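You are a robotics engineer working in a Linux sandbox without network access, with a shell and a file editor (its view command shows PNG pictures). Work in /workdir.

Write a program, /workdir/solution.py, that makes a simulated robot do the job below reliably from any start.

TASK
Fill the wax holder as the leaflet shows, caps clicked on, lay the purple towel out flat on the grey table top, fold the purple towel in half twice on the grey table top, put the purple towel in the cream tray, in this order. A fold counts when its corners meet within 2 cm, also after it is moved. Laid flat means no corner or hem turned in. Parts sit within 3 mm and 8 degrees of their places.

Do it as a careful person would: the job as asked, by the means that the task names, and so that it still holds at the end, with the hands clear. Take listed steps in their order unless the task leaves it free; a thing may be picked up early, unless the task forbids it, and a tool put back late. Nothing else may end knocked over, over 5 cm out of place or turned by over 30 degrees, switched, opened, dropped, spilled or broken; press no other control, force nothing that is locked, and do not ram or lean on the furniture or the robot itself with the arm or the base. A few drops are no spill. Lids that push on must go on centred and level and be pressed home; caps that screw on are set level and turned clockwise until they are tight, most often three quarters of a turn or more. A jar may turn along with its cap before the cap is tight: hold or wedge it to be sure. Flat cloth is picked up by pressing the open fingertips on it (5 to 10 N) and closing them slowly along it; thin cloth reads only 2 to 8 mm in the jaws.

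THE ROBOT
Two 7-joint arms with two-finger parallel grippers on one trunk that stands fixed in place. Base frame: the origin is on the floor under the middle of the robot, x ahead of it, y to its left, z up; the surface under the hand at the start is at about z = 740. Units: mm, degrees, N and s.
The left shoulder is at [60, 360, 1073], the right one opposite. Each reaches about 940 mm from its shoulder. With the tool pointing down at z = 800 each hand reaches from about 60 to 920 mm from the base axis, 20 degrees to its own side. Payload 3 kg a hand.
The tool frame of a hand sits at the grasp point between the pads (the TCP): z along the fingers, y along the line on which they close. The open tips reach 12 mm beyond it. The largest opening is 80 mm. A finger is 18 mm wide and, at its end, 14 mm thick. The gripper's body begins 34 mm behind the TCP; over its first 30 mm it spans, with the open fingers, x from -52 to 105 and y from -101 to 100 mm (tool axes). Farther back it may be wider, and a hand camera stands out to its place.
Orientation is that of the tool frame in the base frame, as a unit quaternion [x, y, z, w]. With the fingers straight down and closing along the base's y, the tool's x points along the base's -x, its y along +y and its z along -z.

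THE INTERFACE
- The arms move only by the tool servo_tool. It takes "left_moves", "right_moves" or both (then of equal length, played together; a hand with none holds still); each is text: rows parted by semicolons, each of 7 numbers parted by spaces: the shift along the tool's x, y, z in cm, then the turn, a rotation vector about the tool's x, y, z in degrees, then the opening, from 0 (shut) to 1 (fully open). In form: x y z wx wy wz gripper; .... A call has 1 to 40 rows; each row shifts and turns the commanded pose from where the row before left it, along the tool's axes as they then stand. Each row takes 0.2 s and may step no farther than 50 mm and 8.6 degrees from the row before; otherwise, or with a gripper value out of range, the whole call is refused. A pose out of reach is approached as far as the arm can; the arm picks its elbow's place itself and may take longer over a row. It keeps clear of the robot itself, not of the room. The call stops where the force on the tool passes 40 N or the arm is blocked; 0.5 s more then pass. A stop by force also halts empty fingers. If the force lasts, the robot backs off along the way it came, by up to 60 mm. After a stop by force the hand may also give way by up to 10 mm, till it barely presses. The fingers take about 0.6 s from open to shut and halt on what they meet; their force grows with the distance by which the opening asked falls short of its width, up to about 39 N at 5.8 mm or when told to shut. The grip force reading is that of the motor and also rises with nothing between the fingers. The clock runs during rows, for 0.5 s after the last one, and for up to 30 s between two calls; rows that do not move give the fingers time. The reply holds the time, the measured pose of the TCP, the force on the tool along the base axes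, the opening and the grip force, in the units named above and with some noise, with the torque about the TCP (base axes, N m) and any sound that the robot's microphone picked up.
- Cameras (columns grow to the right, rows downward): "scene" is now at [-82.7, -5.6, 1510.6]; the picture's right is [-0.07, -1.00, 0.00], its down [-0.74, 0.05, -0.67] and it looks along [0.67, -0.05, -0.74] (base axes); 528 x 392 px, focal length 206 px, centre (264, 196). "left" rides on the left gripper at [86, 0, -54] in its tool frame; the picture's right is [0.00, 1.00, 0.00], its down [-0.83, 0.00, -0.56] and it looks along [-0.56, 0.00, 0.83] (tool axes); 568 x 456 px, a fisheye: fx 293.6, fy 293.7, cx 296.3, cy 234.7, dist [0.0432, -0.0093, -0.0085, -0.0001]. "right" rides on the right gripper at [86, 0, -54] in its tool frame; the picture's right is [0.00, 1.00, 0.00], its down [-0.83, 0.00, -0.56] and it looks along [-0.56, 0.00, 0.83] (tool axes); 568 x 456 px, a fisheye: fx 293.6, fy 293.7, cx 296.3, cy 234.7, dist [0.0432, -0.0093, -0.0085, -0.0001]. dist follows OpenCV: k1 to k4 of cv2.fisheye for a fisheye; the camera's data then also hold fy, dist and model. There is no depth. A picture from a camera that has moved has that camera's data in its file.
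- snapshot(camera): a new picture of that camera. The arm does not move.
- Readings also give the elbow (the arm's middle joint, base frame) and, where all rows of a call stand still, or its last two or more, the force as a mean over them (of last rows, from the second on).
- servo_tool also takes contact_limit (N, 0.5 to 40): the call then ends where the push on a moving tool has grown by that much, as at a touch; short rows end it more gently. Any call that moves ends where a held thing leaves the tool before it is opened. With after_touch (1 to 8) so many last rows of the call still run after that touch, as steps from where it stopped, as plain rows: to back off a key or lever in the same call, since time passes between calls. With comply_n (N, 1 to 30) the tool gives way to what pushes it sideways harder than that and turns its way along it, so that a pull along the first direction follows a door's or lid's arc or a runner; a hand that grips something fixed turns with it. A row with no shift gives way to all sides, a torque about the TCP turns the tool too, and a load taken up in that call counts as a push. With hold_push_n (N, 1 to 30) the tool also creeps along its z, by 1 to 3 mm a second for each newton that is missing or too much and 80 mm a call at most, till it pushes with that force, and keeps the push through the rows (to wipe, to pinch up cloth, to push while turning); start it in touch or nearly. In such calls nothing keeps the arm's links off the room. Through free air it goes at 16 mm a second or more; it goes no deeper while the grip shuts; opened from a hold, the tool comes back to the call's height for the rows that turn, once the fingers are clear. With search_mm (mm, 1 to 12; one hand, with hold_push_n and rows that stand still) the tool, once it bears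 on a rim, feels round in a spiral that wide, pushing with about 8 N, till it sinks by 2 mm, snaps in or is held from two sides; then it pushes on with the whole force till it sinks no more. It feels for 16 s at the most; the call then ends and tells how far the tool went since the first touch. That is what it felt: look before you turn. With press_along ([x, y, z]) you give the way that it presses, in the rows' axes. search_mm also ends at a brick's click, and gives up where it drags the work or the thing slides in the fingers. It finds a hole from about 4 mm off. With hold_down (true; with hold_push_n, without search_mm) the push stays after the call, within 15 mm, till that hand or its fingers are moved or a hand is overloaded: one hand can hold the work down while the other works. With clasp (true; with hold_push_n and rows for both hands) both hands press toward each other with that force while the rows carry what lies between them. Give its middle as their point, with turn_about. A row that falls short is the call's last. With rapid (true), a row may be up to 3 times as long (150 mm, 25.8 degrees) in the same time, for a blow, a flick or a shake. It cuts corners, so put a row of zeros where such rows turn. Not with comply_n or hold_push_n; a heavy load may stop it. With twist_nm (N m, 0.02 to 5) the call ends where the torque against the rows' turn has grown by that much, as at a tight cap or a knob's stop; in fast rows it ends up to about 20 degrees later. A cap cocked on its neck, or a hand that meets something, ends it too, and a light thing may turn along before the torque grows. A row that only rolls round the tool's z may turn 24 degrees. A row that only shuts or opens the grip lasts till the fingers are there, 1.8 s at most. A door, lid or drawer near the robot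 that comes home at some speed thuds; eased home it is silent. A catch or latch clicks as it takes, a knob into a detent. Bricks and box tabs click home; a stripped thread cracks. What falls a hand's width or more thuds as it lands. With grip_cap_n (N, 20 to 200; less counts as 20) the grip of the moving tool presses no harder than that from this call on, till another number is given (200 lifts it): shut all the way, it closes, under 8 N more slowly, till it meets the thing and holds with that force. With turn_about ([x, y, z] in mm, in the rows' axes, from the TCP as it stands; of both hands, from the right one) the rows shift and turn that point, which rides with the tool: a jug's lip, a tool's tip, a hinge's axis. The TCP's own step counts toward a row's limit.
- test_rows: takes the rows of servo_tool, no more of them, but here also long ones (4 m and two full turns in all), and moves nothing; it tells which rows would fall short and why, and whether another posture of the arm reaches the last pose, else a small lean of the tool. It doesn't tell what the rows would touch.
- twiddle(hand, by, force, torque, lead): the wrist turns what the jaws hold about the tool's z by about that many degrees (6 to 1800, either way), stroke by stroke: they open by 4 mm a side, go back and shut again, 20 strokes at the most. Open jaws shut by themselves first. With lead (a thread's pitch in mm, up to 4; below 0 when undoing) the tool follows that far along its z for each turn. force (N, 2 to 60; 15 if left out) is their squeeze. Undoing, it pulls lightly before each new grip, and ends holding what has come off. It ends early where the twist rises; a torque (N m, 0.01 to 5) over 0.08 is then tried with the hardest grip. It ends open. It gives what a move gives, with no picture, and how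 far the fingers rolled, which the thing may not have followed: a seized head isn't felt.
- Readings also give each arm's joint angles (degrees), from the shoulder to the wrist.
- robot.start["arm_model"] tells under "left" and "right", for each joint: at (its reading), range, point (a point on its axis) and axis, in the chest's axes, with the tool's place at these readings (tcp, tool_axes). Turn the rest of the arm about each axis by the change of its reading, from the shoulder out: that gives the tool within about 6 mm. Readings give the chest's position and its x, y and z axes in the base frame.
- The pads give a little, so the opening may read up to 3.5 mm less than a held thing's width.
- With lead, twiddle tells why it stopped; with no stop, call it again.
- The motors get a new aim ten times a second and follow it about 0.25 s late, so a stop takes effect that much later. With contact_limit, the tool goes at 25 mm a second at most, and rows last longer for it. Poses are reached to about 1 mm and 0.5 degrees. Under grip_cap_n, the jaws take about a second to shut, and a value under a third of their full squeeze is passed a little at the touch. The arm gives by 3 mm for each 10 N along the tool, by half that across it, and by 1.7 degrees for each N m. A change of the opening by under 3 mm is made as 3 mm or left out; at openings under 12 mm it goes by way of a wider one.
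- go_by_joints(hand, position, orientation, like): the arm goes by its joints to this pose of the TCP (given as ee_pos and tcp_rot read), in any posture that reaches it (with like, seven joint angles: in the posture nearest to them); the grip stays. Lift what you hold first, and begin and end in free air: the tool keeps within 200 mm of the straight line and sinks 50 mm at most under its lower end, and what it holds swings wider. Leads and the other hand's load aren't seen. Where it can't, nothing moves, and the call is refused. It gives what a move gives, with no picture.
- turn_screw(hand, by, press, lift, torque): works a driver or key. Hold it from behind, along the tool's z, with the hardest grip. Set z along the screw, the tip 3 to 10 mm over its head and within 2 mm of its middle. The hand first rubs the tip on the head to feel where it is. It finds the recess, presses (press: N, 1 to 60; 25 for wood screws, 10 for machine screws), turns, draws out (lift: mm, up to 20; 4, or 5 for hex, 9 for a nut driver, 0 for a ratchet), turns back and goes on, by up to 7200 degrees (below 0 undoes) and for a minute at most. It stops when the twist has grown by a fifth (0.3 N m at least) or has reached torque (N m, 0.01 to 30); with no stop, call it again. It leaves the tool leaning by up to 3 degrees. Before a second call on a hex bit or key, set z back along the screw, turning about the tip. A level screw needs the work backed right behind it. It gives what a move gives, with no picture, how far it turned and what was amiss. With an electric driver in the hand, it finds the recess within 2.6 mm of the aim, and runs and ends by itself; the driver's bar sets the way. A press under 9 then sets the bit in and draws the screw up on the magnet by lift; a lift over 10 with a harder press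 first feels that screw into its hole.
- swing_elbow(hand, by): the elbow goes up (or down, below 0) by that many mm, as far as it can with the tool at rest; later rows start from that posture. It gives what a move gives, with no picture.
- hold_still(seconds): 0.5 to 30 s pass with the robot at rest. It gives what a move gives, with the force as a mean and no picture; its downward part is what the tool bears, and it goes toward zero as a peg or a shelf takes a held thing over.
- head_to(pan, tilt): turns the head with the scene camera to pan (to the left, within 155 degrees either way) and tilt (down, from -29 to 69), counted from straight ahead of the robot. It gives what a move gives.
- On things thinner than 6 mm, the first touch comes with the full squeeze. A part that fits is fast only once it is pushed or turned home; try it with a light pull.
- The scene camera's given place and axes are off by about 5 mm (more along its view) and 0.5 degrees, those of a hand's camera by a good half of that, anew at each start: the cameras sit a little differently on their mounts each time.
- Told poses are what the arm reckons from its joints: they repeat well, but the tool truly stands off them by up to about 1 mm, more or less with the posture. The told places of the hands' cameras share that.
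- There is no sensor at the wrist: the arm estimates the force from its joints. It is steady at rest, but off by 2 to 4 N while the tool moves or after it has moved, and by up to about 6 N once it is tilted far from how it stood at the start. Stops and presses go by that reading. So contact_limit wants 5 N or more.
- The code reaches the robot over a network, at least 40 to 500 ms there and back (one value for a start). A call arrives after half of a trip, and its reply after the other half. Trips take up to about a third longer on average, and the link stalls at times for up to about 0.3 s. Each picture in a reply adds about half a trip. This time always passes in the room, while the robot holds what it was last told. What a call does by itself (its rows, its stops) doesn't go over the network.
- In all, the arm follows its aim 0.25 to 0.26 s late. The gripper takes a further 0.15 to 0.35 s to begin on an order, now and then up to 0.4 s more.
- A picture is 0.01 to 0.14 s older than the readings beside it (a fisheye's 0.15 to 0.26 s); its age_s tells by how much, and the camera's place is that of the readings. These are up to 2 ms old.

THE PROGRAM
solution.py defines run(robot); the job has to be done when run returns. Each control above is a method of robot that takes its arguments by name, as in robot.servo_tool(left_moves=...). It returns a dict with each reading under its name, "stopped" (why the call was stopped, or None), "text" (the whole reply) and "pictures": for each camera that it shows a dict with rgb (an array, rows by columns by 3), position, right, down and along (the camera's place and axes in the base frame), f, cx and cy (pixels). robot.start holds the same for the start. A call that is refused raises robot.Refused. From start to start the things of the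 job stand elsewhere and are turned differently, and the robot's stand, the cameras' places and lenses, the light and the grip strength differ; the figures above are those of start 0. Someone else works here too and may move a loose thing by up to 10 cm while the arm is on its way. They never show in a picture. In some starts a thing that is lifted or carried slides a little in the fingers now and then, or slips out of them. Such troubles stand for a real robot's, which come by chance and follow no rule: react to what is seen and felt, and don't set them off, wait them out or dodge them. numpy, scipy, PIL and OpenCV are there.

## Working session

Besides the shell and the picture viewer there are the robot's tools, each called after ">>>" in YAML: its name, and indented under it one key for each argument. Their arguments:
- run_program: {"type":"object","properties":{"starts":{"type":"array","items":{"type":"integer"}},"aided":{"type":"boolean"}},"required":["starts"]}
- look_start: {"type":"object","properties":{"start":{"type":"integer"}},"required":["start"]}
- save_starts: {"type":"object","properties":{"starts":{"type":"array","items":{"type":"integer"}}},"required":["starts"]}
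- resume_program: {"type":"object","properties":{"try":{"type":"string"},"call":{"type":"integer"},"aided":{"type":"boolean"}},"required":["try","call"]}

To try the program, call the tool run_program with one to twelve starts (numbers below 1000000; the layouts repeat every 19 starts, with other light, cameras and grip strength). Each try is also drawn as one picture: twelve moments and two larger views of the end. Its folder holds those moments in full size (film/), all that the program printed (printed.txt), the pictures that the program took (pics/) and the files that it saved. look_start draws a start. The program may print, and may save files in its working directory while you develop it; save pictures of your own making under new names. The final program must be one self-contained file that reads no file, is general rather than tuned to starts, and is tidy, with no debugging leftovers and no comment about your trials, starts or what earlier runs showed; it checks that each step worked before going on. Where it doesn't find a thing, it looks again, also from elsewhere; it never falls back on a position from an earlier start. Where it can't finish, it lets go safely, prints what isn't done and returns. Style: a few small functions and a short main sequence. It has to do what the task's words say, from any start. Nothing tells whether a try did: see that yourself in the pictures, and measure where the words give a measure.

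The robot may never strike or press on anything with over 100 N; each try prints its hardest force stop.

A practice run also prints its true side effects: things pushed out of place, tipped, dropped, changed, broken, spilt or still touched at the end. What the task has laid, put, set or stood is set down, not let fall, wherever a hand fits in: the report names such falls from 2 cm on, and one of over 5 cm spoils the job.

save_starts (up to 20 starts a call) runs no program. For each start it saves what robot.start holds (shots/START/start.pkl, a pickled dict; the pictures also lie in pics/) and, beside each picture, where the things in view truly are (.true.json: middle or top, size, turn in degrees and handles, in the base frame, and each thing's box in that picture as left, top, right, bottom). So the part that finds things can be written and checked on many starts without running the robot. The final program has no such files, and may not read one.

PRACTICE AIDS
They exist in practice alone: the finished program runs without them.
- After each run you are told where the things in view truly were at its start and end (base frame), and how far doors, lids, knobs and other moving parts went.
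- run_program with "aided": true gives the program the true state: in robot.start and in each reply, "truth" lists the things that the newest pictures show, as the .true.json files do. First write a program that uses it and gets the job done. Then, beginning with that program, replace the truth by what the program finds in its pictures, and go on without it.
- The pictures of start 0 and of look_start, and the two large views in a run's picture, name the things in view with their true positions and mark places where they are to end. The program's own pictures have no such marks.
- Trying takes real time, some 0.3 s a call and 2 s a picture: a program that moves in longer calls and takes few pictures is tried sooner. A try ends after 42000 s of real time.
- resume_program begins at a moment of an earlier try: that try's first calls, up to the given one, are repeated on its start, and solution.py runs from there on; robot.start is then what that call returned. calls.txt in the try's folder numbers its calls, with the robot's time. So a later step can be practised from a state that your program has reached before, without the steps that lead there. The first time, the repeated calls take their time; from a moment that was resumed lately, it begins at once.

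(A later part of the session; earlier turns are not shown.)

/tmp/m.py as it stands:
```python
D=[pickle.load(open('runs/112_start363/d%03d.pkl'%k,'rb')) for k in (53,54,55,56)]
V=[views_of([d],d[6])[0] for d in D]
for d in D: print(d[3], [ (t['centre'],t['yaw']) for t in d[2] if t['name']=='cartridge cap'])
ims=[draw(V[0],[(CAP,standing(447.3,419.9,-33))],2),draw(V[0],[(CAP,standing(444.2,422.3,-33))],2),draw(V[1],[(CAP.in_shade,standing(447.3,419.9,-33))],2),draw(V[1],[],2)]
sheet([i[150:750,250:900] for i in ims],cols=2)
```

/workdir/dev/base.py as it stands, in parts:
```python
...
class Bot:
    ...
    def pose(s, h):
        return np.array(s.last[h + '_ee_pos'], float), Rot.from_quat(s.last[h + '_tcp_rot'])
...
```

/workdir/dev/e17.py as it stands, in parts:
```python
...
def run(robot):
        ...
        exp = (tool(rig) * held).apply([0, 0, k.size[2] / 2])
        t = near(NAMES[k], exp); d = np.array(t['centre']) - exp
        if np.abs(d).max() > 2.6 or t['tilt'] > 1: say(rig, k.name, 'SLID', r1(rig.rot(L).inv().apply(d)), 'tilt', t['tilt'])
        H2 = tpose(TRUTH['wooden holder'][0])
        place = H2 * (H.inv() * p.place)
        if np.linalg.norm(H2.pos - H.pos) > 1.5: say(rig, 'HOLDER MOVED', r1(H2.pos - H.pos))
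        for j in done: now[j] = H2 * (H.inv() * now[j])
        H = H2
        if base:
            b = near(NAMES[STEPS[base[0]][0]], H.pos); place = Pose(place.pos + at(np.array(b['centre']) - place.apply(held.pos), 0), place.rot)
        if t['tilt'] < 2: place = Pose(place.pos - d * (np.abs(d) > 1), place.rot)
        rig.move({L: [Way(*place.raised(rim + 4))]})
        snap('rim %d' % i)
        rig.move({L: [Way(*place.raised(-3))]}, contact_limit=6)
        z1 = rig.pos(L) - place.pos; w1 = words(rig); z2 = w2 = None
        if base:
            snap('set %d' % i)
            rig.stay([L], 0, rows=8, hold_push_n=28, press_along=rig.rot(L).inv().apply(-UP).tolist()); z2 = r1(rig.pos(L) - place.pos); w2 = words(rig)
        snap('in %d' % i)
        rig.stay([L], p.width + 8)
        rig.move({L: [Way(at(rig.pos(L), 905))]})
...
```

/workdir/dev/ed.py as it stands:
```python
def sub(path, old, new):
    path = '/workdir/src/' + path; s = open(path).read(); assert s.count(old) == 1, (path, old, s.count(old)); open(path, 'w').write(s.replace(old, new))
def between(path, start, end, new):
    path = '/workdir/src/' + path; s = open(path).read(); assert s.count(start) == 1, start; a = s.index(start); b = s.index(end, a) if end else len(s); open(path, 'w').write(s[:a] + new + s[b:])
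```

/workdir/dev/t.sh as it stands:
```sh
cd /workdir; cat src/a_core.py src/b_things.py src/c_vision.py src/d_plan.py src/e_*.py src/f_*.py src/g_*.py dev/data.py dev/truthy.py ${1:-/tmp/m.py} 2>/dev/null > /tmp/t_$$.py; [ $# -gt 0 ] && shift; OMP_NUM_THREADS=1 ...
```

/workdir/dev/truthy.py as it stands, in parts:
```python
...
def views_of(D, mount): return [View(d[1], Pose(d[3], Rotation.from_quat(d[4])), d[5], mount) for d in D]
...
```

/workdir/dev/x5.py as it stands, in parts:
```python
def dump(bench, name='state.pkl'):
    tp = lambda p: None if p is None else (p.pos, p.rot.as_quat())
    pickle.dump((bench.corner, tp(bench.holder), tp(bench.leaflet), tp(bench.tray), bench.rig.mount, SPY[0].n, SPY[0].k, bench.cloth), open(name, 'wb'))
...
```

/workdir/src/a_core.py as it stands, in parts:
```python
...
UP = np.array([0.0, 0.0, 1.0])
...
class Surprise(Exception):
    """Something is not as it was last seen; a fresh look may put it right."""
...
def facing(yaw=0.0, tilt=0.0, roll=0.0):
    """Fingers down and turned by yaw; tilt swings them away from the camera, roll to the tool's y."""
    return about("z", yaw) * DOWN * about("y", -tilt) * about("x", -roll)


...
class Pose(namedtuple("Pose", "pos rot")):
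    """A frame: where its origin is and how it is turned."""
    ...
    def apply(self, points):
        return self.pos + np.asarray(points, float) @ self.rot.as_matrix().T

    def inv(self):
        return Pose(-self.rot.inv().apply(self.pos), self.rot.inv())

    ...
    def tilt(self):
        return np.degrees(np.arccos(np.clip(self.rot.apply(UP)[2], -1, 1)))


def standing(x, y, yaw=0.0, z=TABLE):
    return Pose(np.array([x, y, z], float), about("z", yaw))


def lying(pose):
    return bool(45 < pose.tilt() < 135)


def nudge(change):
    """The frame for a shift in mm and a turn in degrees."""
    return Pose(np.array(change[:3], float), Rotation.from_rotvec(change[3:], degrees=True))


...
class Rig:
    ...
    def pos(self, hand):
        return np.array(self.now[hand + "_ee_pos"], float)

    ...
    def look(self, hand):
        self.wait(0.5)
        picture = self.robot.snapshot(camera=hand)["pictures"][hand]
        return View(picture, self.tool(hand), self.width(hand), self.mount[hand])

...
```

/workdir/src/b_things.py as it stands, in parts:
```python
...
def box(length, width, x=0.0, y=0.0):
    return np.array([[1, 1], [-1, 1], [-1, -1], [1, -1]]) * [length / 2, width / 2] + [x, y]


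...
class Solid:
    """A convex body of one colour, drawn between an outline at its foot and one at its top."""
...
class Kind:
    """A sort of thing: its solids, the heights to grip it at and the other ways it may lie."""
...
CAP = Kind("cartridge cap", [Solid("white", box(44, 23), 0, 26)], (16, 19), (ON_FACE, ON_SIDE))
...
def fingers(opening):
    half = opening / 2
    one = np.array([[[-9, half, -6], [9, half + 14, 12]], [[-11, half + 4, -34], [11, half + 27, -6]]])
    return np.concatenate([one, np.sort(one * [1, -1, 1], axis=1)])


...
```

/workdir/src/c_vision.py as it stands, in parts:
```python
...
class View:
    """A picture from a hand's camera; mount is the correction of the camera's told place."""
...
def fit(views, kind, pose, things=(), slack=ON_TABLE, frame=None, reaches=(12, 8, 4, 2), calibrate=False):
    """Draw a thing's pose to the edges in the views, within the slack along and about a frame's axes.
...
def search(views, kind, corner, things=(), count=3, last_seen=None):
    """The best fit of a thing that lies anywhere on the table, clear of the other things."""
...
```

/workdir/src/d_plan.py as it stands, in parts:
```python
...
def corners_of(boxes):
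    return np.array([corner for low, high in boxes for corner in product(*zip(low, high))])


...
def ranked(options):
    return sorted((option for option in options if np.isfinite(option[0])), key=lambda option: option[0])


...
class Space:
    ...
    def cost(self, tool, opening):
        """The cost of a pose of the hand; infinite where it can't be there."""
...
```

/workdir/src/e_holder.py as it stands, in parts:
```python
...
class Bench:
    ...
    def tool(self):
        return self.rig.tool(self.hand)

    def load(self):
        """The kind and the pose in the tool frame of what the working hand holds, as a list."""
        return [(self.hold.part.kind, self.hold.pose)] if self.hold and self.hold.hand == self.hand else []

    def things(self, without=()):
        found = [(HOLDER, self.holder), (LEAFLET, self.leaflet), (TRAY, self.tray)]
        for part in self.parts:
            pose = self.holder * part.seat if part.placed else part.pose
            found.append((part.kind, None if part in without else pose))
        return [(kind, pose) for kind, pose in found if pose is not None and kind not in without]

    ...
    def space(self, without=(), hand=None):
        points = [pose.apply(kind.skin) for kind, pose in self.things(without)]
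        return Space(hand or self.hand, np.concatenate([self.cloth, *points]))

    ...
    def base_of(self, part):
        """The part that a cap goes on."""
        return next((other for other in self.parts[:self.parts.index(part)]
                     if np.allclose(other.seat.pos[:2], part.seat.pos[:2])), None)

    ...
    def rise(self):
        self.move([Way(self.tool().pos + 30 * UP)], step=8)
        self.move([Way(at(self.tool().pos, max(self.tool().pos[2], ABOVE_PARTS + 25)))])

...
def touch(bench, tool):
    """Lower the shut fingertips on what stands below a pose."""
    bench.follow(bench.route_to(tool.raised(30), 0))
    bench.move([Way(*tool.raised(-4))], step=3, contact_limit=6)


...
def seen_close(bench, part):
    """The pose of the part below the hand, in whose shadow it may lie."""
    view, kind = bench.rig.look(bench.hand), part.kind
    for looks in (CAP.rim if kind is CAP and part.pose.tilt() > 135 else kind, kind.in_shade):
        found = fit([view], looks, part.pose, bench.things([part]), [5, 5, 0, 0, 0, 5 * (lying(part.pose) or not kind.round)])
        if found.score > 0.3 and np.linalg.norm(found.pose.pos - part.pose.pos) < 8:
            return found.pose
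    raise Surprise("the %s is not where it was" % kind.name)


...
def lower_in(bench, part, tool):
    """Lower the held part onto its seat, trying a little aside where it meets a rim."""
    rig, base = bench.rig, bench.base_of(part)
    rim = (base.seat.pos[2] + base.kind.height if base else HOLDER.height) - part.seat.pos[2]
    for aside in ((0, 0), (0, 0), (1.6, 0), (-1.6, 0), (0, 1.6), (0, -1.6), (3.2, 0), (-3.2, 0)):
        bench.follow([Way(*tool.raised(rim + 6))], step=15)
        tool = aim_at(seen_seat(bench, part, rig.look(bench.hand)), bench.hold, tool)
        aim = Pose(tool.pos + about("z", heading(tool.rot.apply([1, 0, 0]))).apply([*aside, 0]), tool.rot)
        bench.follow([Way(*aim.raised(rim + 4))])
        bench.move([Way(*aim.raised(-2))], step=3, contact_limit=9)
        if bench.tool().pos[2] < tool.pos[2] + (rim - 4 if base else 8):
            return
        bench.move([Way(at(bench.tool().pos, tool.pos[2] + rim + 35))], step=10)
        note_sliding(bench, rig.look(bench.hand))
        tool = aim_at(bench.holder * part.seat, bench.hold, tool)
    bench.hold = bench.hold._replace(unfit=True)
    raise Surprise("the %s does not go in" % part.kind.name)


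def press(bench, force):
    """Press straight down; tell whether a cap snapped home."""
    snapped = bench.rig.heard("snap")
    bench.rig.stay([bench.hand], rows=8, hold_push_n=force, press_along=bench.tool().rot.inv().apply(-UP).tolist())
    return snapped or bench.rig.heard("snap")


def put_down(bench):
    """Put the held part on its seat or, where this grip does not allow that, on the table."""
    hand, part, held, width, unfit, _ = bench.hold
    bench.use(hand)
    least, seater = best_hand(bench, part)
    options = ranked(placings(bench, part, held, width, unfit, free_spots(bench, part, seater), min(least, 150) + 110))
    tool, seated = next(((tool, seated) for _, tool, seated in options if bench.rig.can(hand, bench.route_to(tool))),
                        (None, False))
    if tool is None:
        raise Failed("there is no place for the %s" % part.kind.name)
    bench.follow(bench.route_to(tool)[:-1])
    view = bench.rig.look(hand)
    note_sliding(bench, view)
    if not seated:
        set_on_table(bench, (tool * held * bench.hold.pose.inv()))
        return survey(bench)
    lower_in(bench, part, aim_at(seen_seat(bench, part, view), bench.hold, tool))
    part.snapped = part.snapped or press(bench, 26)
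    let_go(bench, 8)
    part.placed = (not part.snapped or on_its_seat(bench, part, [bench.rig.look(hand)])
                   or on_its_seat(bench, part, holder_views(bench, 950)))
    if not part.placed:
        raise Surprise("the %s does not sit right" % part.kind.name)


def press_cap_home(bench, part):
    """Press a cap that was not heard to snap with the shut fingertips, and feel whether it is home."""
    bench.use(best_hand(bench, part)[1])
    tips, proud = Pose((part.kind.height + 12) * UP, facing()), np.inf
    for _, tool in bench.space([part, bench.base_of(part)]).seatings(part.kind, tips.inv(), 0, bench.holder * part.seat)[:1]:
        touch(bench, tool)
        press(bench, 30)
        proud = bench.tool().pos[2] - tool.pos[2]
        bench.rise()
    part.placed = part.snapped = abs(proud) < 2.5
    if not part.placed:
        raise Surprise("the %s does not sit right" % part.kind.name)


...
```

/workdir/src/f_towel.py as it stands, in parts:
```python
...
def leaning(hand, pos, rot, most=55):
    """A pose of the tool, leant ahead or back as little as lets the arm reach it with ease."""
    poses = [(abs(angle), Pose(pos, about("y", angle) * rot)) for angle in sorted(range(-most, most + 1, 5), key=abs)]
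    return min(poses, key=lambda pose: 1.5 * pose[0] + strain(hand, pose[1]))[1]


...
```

View /workdir/dev/a.png

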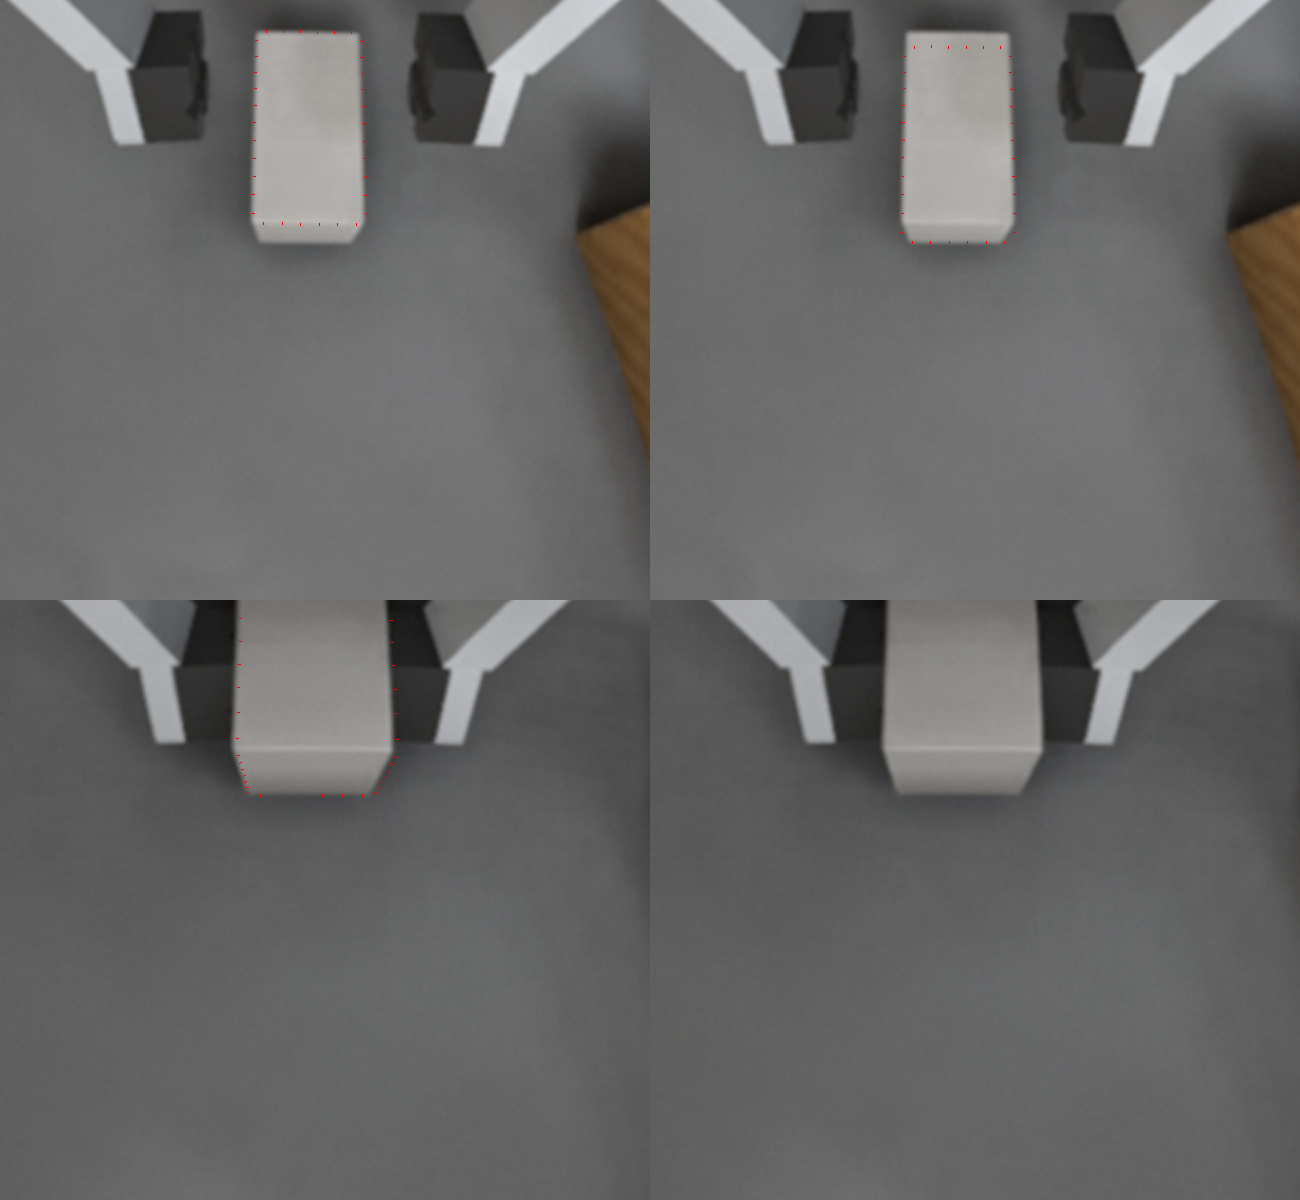

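```bash
cd /workdir && cat > dev/cc.py <<'E'
import re
rng=np.random.default_rng(0)
LIT=Kind("cartridge cap",[Solid("bright",box(44,23),0,26)])
_l=View.likeness
View.likeness=lambda s,c:_l(s,'white' if c=='bright' else c)
R=[]
for f in sorted(glob.glob('runs/*/log.txt')):
    L=open(f).read().split('\n'); fo=f[:-8]
    if int(fo[5:8])<40: continue
    for i,l in enumerate(L):
        if '# choose_grip' in l and 'cartridge cap' in l and 'RAISED' not in l:
            m=next((re.search(r'look d(\d+)',x) for x in L[i:i+7] if '# look' in x),None)
            if not m: continue
            try: d=pickle.load(open(fo+'/d%s.pkl'%m[1],'rb'))
            except Exception: continue
            if len(d)<7: continue
            ts=[t for t in d[2] if t['name']=='cartridge cap' and np.linalg.norm(np.array(t['centre'][:2])-d[3][:2])<25 and abs(t['centre'][2]-753)<0.6]
            if not ts: continue
            t=ts[0]; v=views_of([d],d[6])[0]; T=standing(*t['centre'][:2],t['yaw'])
            P=T*nudge([*rng.normal(0,1.2,2),0,0,0,rng.normal(0,1)])
            row=[]
            for k in (CAP,CAP.in_shade,LIT):
                F=fit([v],k,P,(),[5,5,0,0,0,5]); e=(T.inv()*F.pose).pos
                row+= [e[0],e[1],F.score]
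            R.append((fo,m[1],row))
A=np.array([r[2] for r in R]); pickle.dump(R,open('/tmp/cc.pkl','wb')); print(len(A))
def st(n,e): print(n,'sd %.2f'%e.std(),'>1.3:',(abs(e)>1.3).sum(),'>2:',(abs(e)>2).sum(),'max %.1f'%abs(e).max())
for j,n in enumerate(('top','shade','lit')): st(n,A[:,3*j])
for c in ((0,1),(0,2),(0,1,2)):
    b=np.array(c)[A[:,2::3][:,c].argmax(1)]; st(str(c),A[np.arange(len(A)),3*b])
for r in R:
    if abs(r[2][0])>1.3 or r[2][2]<0.6: print(r[0],r[1],np.round(r[2],2).tolist())
E
sh dev/t.sh dev/cc.py
```

```text
130
top sd 0.79 >1.3: 7 >2: 3 max 4.4
shade sd 0.67 >1.3: 8 >2: 1 max 2.2
lit sd 0.65 >1.3: 7 >2: 0 max 1.9
(0, 1) sd 0.64 >1.3: 5 >2: 1 max 2.2
(0, 2) sd 0.63 >1.3: 5 >2: 1 max 2.2
(0, 1, 2) sd 0.64 >1.3: 5 >2: 1 max 2.2
runs/049_start178 042 [0.34, 0.41, 0.55, 0.35, 0.94, 0.9, 0.33, 0.88, 0.36]
runs/049_start183 059 [0.04, -0.1, 0.56, 0.03, -0.08, 0.76, 0.12, -0.11, 0.3]
runs/049_start183 064 [2.23, -0.63, 0.82, 2.17, -0.62, 0.94, 1.89, -0.63, 0.79]
runs/074_start211 042 [-4.42, 0.68, 0.72, -0.15, 0.67, 0.98, -0.17, 0.67, 0.98]
runs/074_start221 068 [-0.19, -0.43, 0.55, 0.1, -0.42, 0.79, -0.06, -0.45, 0.27]
runs/083_start257 090 [-1.53, -0.06, 0.95, -0.94, -0.04, 0.96, -1.39, -0.04, 0.79]
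runs/083_start258 037 [1.67, 0.07, 0.85, 0.29, 0.07, 0.93, 0.9, 0.05, 0.77]
runs/104_start338 090 [1.16, 0.41, 0.59, 0.34, 0.39, 0.9, 0.71, 0.43, 0.46]
runs/105_start309 037 [0.62, -0.48, 0.26, 0.86, -0.5, 0.64, 0.68, -0.48, 0.13]
runs/105_start309 042 [-0.81, 0.98, 0.5, -0.92, 0.84, 0.8, -0.81, 0.98, 0.36]
runs/110_start353 061 [1.43, 0.52, 0.81, 0.05, 0.52, 0.91, 0.12, 0.52, 0.79]
runs/110_start355 045 [0.59, -0.24, 0.59, 0.8, -0.17, 0.73, 0.69, -0.24, 0.37]
runs/112_start363 053 [-3.37, 0.42, 0.77, 0.38, 0.38, 0.97, 0.43, 0.37, 0.99]
runs/112_start366 053 [-1.09, 0.2, 0.42, -0.43, 0.25, 0.82, -0.63, 0.19, 0.32]
runs/112_start368 048 [1.62, -0.43, 0.98, 1.83, -0.41, 0.87, 1.75, -0.43, 0.62]
runs/112_start371 049 [0.21, 0.22, 0.55, 0.34, 0.14, 0.75, 0.19, 0.22, 0.37]
```

```bash
cd /workdir && python3 - <<'E'
import glob,re
n=0
for f in sorted(glob.glob('runs/*/log.txt')):
    L=open(f).read().split('\n')
    if int(f[5:8])<30: continue
    for i,l in enumerate(L):
        if re.search(r'# press [\d.]+s ',l):
            n+=1
            if l.strip().endswith('False'):
                pre=[x for x in L[max(0,i-4):i] if 'servo_tool' in x]
                post=next((x for x in L[i:i+25] if 'press_cap_home' in x),'')
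                print(f[5:-8],[ (re.search(r'\| . n\d+ (\S+ \S+ \S+)',x)[1]) for x in pre[-2:]],post.strip()[:60])
print(n)
E
grep -h "# press .* True" -B1 runs/1[01]*/log.txt | grep servo_tool | sed 's/.*| . n8 //; s/ j\[.*//' | awk -F'[][, ]+' '{print $4, $8, $9}' | sort -n | awk '{printf "%s/%s ", $1,$2}' | fold -w 200 | head -20
```

```text
036_start133 ['[511.7,354.7,880.5] F[-0.2,0.3,-1.1] w0.0/19.9', '[514.5,354.9,877.9] F[-5.0,1.1,31.0] w0.0/19.9'] # press_cap_home 11.3s
036_start133 ['[512.7,354.9,879.9] F[0.7,0.1,0.3] w0.0/17.7', '[516.3,355.1,877.7] F[-1.9,-0.7,29.8] w0.0/18.2'] # press_cap_home 9.5s
036_start133 ['[513.0,354.7,880.2] F[-0.6,-1.6,-0.7] w0.0/19.4', '[516.0,355.0,877.7] F[-2.4,-0.3,30.2] w0.0/19.4'] # press_cap_home 8.6s
036_start133 ['[513.2,354.1,880.5] F[0.1,-1.0,0.4] w0.0/19.7', '[516.3,354.0,877.7] F[-1.8,1.0,27.7] w0.0/19.3'] # press_cap_home 8.3s
036_start133 ['[513.5,355.5,880.1] F[-1.0,0.3,1.1] w0.0/19.5', '[516.4,354.9,877.7] F[-2.9,0.9,30.5] w0.0/19.6'] # press_cap_home 9.6s
036_start133 ['[512.7,354.9,880.5] F[0.1,-0.7,0.3] w0.0/19.4', '[516.1,354.9,877.7] F[-1.9,0.4,29.2] w0.0/19.4'] # press_cap_home 8.7s
036_start133 ['[512.7,355.9,879.4] F[-0.4,0.0,0.9] w0.0/19.3', '[515.5,356.0,877.8] F[-2.3,0.2,28.8] w0.0/19.6'] # press_cap_home 9.3s
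036_start133 ['[513.2,353.8,879.9] F[-0.4,-0.3,-0.1] w0.0/19.4', '[516.5,353.9,877.7] F[-3.9,-0.8,30.6] w0.0/19.7'] # press_cap_home 8.8s
036_start133 ['[512.6,355.0,880.2] F[-0.6,-2.1,0.2] w0.0/19.6', '[515.7,355.1,877.8] F[-3.6,-1.0,31.1] w0.0/19.7'] # press_cap_home 8.7s
036_start133 ['[513.3,354.4,880.4] F[-0.2,-0.5,0.0] w0.0/19.8', '[516.0,354.2,877.5] F[-2.8,-1.3,28.9] w0.0/19.8'] # press_cap_home 9.1s
036_start133 ['[513.2,354.7,880.1] F[0.1,-0.7,-0.8] w0.0/20.0', '[516.4,354.5,877.6] F[-1.9,0.3,30.1] w0.0/19.9'] # press_cap_home 9.5s
036_start133 ['[512.9,354.5,880.2] F[0.2,-1.0,-0.5] w0.0/19.6', '[516.1,354.8,877.8] F[-1.5,-0.2,30.6] w0.0/19.9'] # press_cap_home 9.0s
036_start139 ['[399.1,424.5,880.0] F[1.0,0.3,0.9] w0.0/16.7', '[401.6,424.4,877.9] F[-0.9,1.0,27.6] w0.0/16.4'] # press_cap_home 15.9s
036_start139 ['[399.2,424.2,880.7] F[1.9,-0.2,0.6] w0.0/20.1', '[401.9,424.1,877.5] F[-0.3,-0.1,28.6] w0.0/21.0'] # press_cap_home 8.5s
036_start139 ['[398.9,423.8,880.6] F[1.9,1.3,0.5] w0.0/20.2', '[401.6,423.9,877.6] F[-2.1,-0.7,31.1] w0.0/20.1'] # press_cap_home 8.6s
036_start139 ['[398.7,424.0,880.0] F[0.7,0.7,1.0] w0.0/20.3', '[401.6,424.5,877.4] F[-0.6,-2.0,28.9] w0.0/19.7'] # press_cap_home 9.1s
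036_start139 ['[398.9,424.0,880.6] F[-0.4,-0.2,0.3] w0.0/19.9', '[401.6,424.1,877.6] F[-2.5,-1.0,30.0] w0.0/20.8'] # press_cap_home 9.2s
036_start139 ['[399.0,424.5,880.4] F[0.4,-1.2,2.4] w0.0/19.8', '[401.4,424.4,877.6] F[-2.1,-0.7,30.0] w0.0/20.3'] # press_cap_home 8.4s
036_start139 ['[399.0,424.1,880.1] F[1.6,-0.1,0.8] w0.0/20.2', '[401.7,424.5,877.6] F[-0.5,-0.2,28.2] w0.0/20.4'] # press_cap_home 9.1s
036_start139 ['[398.7,423.7,880.3] F[0.6,-0.6,-1.2] w0.0/20.8', '[401.8,423.9,877.5] F[-2.3,-1.3,29.2] w0.0/20.4'] # press_cap_home 8.7s
036_start139 ['[398.3,424.3,880.7] F[0.8,-0.4,2.5] w0.0/20.3', '[401.5,424.3,877.5] F[-1.5,0.1,28.8] w0.0/21.1'] # press_cap_home 8.4s
036_start139 ['[398.5,424.0,880.1] F[1.3,0.4,1.0] w0.0/20.5', '[401.6,424.2,877.6] F[-1.7,-0.2,29.5] w0.0/20.5'] # press_cap_home 8.9s
036_start139 ['[398.1,424.1,879.4] F[0.7,0.1,1.4] w0.0/14.8', '[401.8,424.1,877.5] F[-2.0,0.0,30.0] w0.0/15.4'] # press_cap_home 9.0s
036_start145 ['[411.2,197.6,879.8] F[2.0,1.4,-3.1] w0.0/26.4', '[412.6,195.9,877.7] F[-4.5,1.4,30.2] w0.0/26.1'] # press_cap_home 16.3s
036_start145 ['[411.7,197.6,879.1] F[1.2,1.2,-0.9] w0.0/16.5', '[413.1,195.7,877.5] F[-3.9,2.5,32.0] w0.0/16.7'] # press_cap_home 9.1s
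036_start145 ['[411.6,197.2,878.7] F[0.4,-0.1,-2.4] w0.0/25.4', '[412.3,195.6,877.6] F[-5.2,2.3,30.0] w0.0/25.4'] # press_cap_home 8.5s
036_start145 ['[411.1,197.6,880.2] F[-0.6,0.8,-1.5] w0.0/25.9', '[411.8,196.2,877.8] F[-5.4,3.2,28.7] w0.0/25.3'] # press_cap_home 8.7s
036_start145 ['[411.2,197.4,880.2] F[-0.7,0.6,-2.2] w0.0/25.4', '[412.0,195.7,877.7] F[-6.0,3.6,28.9] w0.0/25.2'] # press_cap_home 9.4s
036_start145 ['[411.2,197.5,880.7] F[1.3,1.2,-0.7] w0.0/24.6', '[411.8,195.8,877.9] F[-6.7,4.2,30.5] w0.0/24.3'] # press_cap_home 9.3s
036_start145 ['[412.0,197.1,880.1] F[1.1,1.9,-2.3] w0.0/22.9', '[412.5,195.9,877.7] F[-6.6,3.4,30.4] w0.0/22.8'] # press_cap_home 9.2s
036_start145 ['[411.1,197.4,879.6] F[0.1,-0.4,-1.1] w0.0/25.1', '[411.7,196.1,877.6] F[-8.2,2.9,28.7] w0.0/24.8'] # press_cap_home RAISED Surprise('the cartridge cap does not
036_start145 ['[413.4,198.0,879.3] F[0.3,0.0,-2.4] w0.0/25.6', '[413.8,195.8,877.6] F[-5.9,1.9,32.4] w0.0/25.5'] # press_cap_home 16.7s
036_start145 ['[412.4,196.8,879.0] F[1.5,2.5,-0.5] w0.0/16.7', '[413.0,195.2,877.7] F[-7.5,2.3,30.0] w0.0/16.4'] # press_cap_home 9.0s
080_start229 ['[563.9,368.4,874.4] F[-0.7,-0.1,0.7] w23.0/26.1', '[565.9,368.7,873.7] F[-3.3,1.5,27.2] w23.0/25.9'] # press_cap_home 8.3s
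080_start229 ['[563.5,368.0,884.6] F[0.1,-0.5,1.9] w0.0/20.3', '[566.5,368.0,883.9] F[-3.0,0.9,29.1] w0.0/20.3'] # press_cap_home 8.3s
112_start363 ['[341.2,269.4,877.4] F[-2.2,-1.8,2.7] w23.0/36.9', '[341.9,268.2,876.1] F[-4.1,2.0,27.7] w23.0/37.1'] # press_cap_home RAISED Surprise('the cartridge cap does not
204
825.7/22.2 828.3/23.1 828.9/24.4 829.0/27.3 829.2/26.2 829.3/21.2 829.3/26.3 829.4/24.6 829.7/26.8 829.9/25.4 830.0/25.3 830.2/25.6 830.3/25.5 830.7/24.0 831.0/26.2 831.1/26.5 831.2/24.9 831.3/26.9 83
1.5/26.3 831.8/25.3 831.8/25.8 831.8/26.1 831.9/25.1 834.0/27.9 861.1/25.3 861.2/23.2 861.2/25.5 861.2/26.1 861.2/26.4 861.3/24.7 861.3/26.0 861.3/26.2 861.3/26.6 861.3/27.1 861.4/24.8 861.4/25.5 861.
4/26.0 861.4/26.8 861.5/25.2 861.5/26.5 861.6/23.8 861.6/24.9 861.6/25.9 861.6/26.4 861.6/28.2 861.7/23.6 861.7/25.2 861.8/23.7 861.8/24.9 861.8/27.6 861.8/27.9 861.9/22.4 861.9/26.1 861.9/27.0 862.0/
23.6 862.0/25.7 862.0/26.2 862.0/26.5 862.0/27.6 862.1/25.0 862.1/26.9 862.1/27.4 862.3/22.6 862.3/25.4 862.3/26.8 862.5/24.8 862.9/25.8 863.8/25.6 865.2/25.3 865.2/26.2 878.2/24.8 
```

```bash
cd /workdir && python3 - <<'E'
import glob,re, numpy as np
A=[]
for f in sorted(glob.glob('runs/*/log.txt')):
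    L=open(f).read().split('\n')
    if int(f[5:8])<40: continue
    for i,l in enumerate(L):
        if re.search(r'# press [\d.]+s True',l):
            pre=[x for x in L[max(0,i-4):i] if 'servo_tool' in x][-2:]
            z=[float(re.search(r'\| . n\d+ \[[^,]+,[^,]+,([^\]]+)\]',x)[1]) for x in pre]
            if len(z)==2: A.append((z[1]>850,z[0]-z[1],f[5:-8]))
for c in (True,False):
    print(c,sorted(np.round([a[1] for a in A if a[0]==c],0).astype(int).tolist()))
E
```

```text
True [1, 1, 1, 1, 1, 1, 1, 1, 1, 1, 1, 1, 1, 1, 1, 1, 1, 1, 1, 1, 1, 1, 1, 1, 1, 1, 1, 1, 1, 1, 1, 1, 1, 1, 1, 1, 1, 2, 2, 2, 2, 2, 2, 2, 2, 2, 2, 2, 2, 2, 2, 2, 2, 2, 2, 2, 2, 2, 3, 12, 12, 12, 12, 12, 12, 12, 12, 12, 12, 12, 12, 12, 12, 12, 12, 12, 13, 13, 13, 13, 13, 13, 13, 13, 13, 13, 13, 13, 13, 13, 13, 13, 14]
False [0, 1, 1, 1, 1, 1, 1, 1, 1, 1, 1, 1, 2, 2, 2, 2, 2, 2, 2, 2, 2, 2, 2, 2, 2, 2, 2, 2, 2, 3, 3, 3, 3, 3, 3, 3, 3, 3, 3, 3, 4, 4, 4, 4, 4, 5, 5, 6, 7]
```

```bash
cd /workdir && PYTHONPATH=dev python3 - <<'E'
from ed import *
sub('e_holder.py', '''    """The pose of the part below the hand, in whose shadow it may lie."""
    view, kind = bench.rig.look(bench.hand), part.kind
    for looks in (CAP.rim if kind is CAP and part.pose.tilt() > 135 else kind, kind.in_shade):
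        found = fit([view], looks, part.pose, bench.things([part]), [5, 5, 0, 0, 0, 5 * (lying(part.pose) or not kind.round)])
        if found.score''', '''    """The pose of the part below the hand, by whichever of its looks suits the light there."""
    view, kind = bench.rig.look(bench.hand), part.kind
    fits = [fit([view], looks, part.pose, bench.things([part]), [5, 5, 0, 0, 0, 5 * (lying(part.pose) or not kind.round)])
            for looks in (CAP.rim if kind is CAP and part.pose.tilt() > 135 else kind, kind.in_shade)]
    for found in sorted(fits, key=lambda found: -found.score):
        if found.score''')
sub('e_holder.py', '''    """Lower the held part onto its seat, trying a little aside where it meets a rim."""''',
 '''    """Lower the held part onto its seat and press a cap home, trying a little aside where it meets a rim."""''')
sub('e_holder.py', '''        if bench.tool().pos[2] < tool.pos[2] + (rim - 4 if base else 8):
            return
''', '''        if base:
            part.snapped = bench.tool().pos[2] < tool.pos[2] + rim - 4 and press(bench, 26)
        if base and part.snapped or bench.tool().pos[2] < tool.pos[2] + (4 if base else 8):
            return
''')
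sub('e_holder.py', '''    part.snapped = part.snapped or press(bench, 26)
''', '')
between('e_holder.py', '    tips, proud = Pose(', '    if not part.placed:\n        raise Surprise("the %s does not sit right" % part.kind.name)\n\n\ndef fill', '''    space, top = bench.space([part, bench.base_of(part)]), (bench.holder * part.seat).apply(part.kind.height * UP)
    tools = [leaning(bench.hand, top + 12 * UP, facing(yaw), 35) for yaw in range(0, 360, 30)]
    touch(bench, min(tools, key=lambda tool: space.cost(tool, 0) - tool.tilt()))
    snapped = press(bench, 30)
    part.placed = part.snapped = snapped or abs(bench.tool().apply(corners_of(fingers(0)))[:, 2].min() - top[2]) < 3
    bench.rise()
''')
E
cat dev/ed.py; grep -n -A16 "^def press_cap_home" src/e_holder.py; ls runs/112_start365/pics | tail -12; cat dev/fl.py | cut -c1-250
```

```text
def sub(path, old, new):
    path = '/workdir/src/' + path; s = open(path).read(); assert s.count(old) == 1, (path, old, s.count(old)); open(path, 'w').write(s.replace(old, new))
def between(path, start, end, new):
    path = '/workdir/src/' + path; s = open(path).read(); assert s.count(start) == 1, start; a = s.index(start); b = s.index(end, a) if end else len(s); open(path, 'w').write(s[:a] + new + s[b:])
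459:def press_cap_home(bench, part):
460-    """Press a cap that was not heard to snap with the shut fingertips, and feel whether it is home."""
461-    bench.use(best_hand(bench, part)[1])
462-    space, top = bench.space([part, bench.base_of(part)]), (bench.holder * part.seat).apply(part.kind.height * UP)
463-    tools = [leaning(bench.hand, top + 12 * UP, facing(yaw), 35) for yaw in range(0, 360, 30)]
464-    touch(bench, min(tools, key=lambda tool: space.cost(tool, 0) - tool.tilt()))
465-    snapped = press(bench, 30)
466-    part.placed = part.snapped = snapped or abs(bench.tool().apply(corners_of(fingers(0)))[:, 2].min() - top[2]) < 3
467-    bench.rise()
468-    if not part.placed:
469-        raise Surprise("the %s does not sit right" % part.kind.name)
470-
471-
472-def fill_holder(bench):
473-    for part in bench.parts:
474-        lost = False
475-        for attempt in range(12):
863_right.json
863_right.png
871_right.json
871_right.png
874_right.json
874_right.png
887_right.json
887_right.png
896_right.json
896_right.png
904_right.json
904_right.png
FL = {}
_so = swing_over
def swing_over(bench, starts, far, how, shares):
    rig = bench.rig
    if shares[0][0] < 0.2: FL['start'] = {h: rig.pos(h) for h in SIDE}; FL['w'] = [rig.width(h) for h in SIDE]
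    else: FL['seen'] = far.copy(); FL['mid'] = own()[0]
    _so(bench, starts, far, how, shares)
    FL['end'] = {h: rig.pos(h) for h in SIDE}
_fold = fold
def fold(bench, outline, how):
    FL.clear(); FL['pre'] = own()[0]
    try: return _fold(bench, outline, how)
    finally:
        t = own()[0]
        if t is not None and FL.get('mid') is not None:
            pre, mid = FL['pre'], FL['mid']; s = 'F%d w%s' % (how.layers, FL['w'])
            if how.layers == 1:
                far = sorted(np.argsort(-pre[:, 0])[:2], key=lambda i: -pre[i, 1]); near = sorted(np.argsort(pre[:, 0])[:2], key=lambda i: -pre[i, 1])
                FL1[:] = near
                side = unit((mid[far[0]] - mid[far[1]])[:2]); M = np.array([[side[1], -side[0]], side]).T
                for k, h in enumerate(SIDE):
                    f = mid[far[k], :2]
                    s += ' | %s L%.0f seen%s end%s moved%s err%s' % (h[0], ((f - FL['start'][h][:2]) @ M)[0], ri((FL['seen'][k] - f) @ M), ri((FL['end'][h][:2] - f) @ M), ri((t[far[k], :2] - f) @ M), ri((t[near[k]] - t[far[k]])[:2] @ M))
            else:
                far = np.argsort(-pre[:, 0])[:2]; near = np.argsort(pre[:, 0])[:2]
                ob, ib = sorted(far, key=lambda i: pre[i, 2]); ot, it = sorted(near, key=lambda i: pre[i, 2]); ORDER[:] = [ob, ib, it, ot]
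                side = unit(FL['seen'][0] - FL['seen'][1]); M = np.array([[side[1], -side[0]], side]).T; f = mid[ob, :2]
                s += ' pre far%s near%s | L%.0f seen%s mid%s end%s moved%s | %s' % (ri((pre[ib] - pre[ob])[:2] @ M), ri((pre[it] - pre[ot])[:2] @ M), ((f - FL['start']['left'][:2]) @ M)[0], ri((FL['seen'][0] - f) @ M), ri((mid[ib, :2] - f) @ M), ri((
            print(s); LOG(s)
FL1, ORDER = [], []
def stack(M):
    t = own()[0]; o = ORDER or list(np.argsort(t[:, 2]))
    return 'ib,it,ot %s max %.0f' % (ri((t[o[1:]] - t[o[0]])[:, :2] @ M), max(np.linalg.norm((t[i] - t[j])[:2]) for i in range(4) for j in range(i)))
_pit = put_in_tray
def put_in_tray(bench, outline):
    try: return _pit(bench, outline)
    finally:
        if own()[0] is not None:
            s = 'TRAY ' + stack(TRAYM(bench)); print(s); LOG(s)
def TRAYM(bench):
    x = bench.tray.rot.apply([1, 0, 0])[:2] * (1 if bench.tray.pos[0] > 520 else -1); return np.array([[-x[1], x[0]], -x]).T

_sc = gather
def gather(bench, outline):
    r = _sc(bench, outline); bench.rig.look('right'); c = corners_in(outline); a = ahead_of(c)
    s = 'SCOOP %s w %.1f z %.1f %s' % (r, bench.rig.width('right'), bench.rig.pos('right')[2], '' if own()[0] is None else stack(np.array([a, [-a[1], a[0]]]).T)); print(s); LOG(s)
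    return r
_if = is_folded
def is_folded(outline, how):
    r = _if(outline, how); s = ' is_folded %s %s %.3f' % (r, ri(sides_of(corners_in(outline))), area_of(outline)); r or print(s); LOG(s); return r

def TRAYM(bench): return tray_frame(bench).rot.as_matrix()[:2, :2]
def gather(bench, outline):
    r = _sc(bench, outline); s = 'SCOOP %s w %.1f' % (r, bench.rig.width('right')); r or print(s); LOG(s); return r
put_in_tray = _pit
_ss = see_stack
def see_stack(bench):
    import sys; o = _ss(bench); t = own()[0]; f = tray_frame(bench); p = f.inv().apply(np.insert(o, 2, 740, axis=1))[:, :2]
    if t is not None: s = ' %s %s z%s %s%s' % (sys._getframe(1).f_code.co_name[:6], stack(TRAYM(bench)), ri(t[ORDER or slice(None), 2] - t[:, 2].min())[3:-1], ri(p.min(0)), ri(p.max(0))); print(s); LOG(s)
    return o
_ga = gather
def gather(bench, outline):
    print(' gather at call', SPY[0].n); return _ga(bench, outline)
```

```bash
cd /workdir && PYTHONPATH=dev python3 - <<'E'
from ed import *
between('e_holder.py', '    touch(bench, min(tools', '    if not part.placed:\n        raise Surprise("the %s does not sit right" % part.kind.name)\n\n\ndef fill', '''    for _, tool in ranked((space.cost(tool, 0) - tool.tilt(), tool) for tool in tools)[:1]:
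        touch(bench, tool)
        part.snapped = press(bench, 30) or abs(bench.tool().apply(corners_of(fingers(0)))[:, 2].min() - top[2]) < 3
        bench.rise()
    part.placed = part.snapped
''')
E
python3 - <<'E'
from PIL import Image
import glob
fs=sorted(glob.glob('/workdir/runs/112_start365/pics/*.png'),key=lambda f:int(f.split('/')[-1].split('_')[0]))
fs=[f for f in fs if int(f.split('/')[-1].split('_')[0])>800]
print([f.split('/')[-1] for f in fs])
fs=fs[-12:]
W=Image.new('RGB',(426*4,342*3))
for i,f in enumerate(fs): W.paste(Image.open(f).resize((426,342)),(426*(i%4),342*(i//4)))
W.save('/workdir/dev/a.png')
E
```

```text
['803_left.png', '805_right.png', '820_left.png', '822_right.png', '825_left.png', '827_right.png', '836_left.png', '838_right.png', '844_left.png', '846_right.png', '851_right.png', '855_right.png', '863_right.png', '871_right.png', '874_right.png', '887_right.png', '896_right.png', '904_right.png']
```

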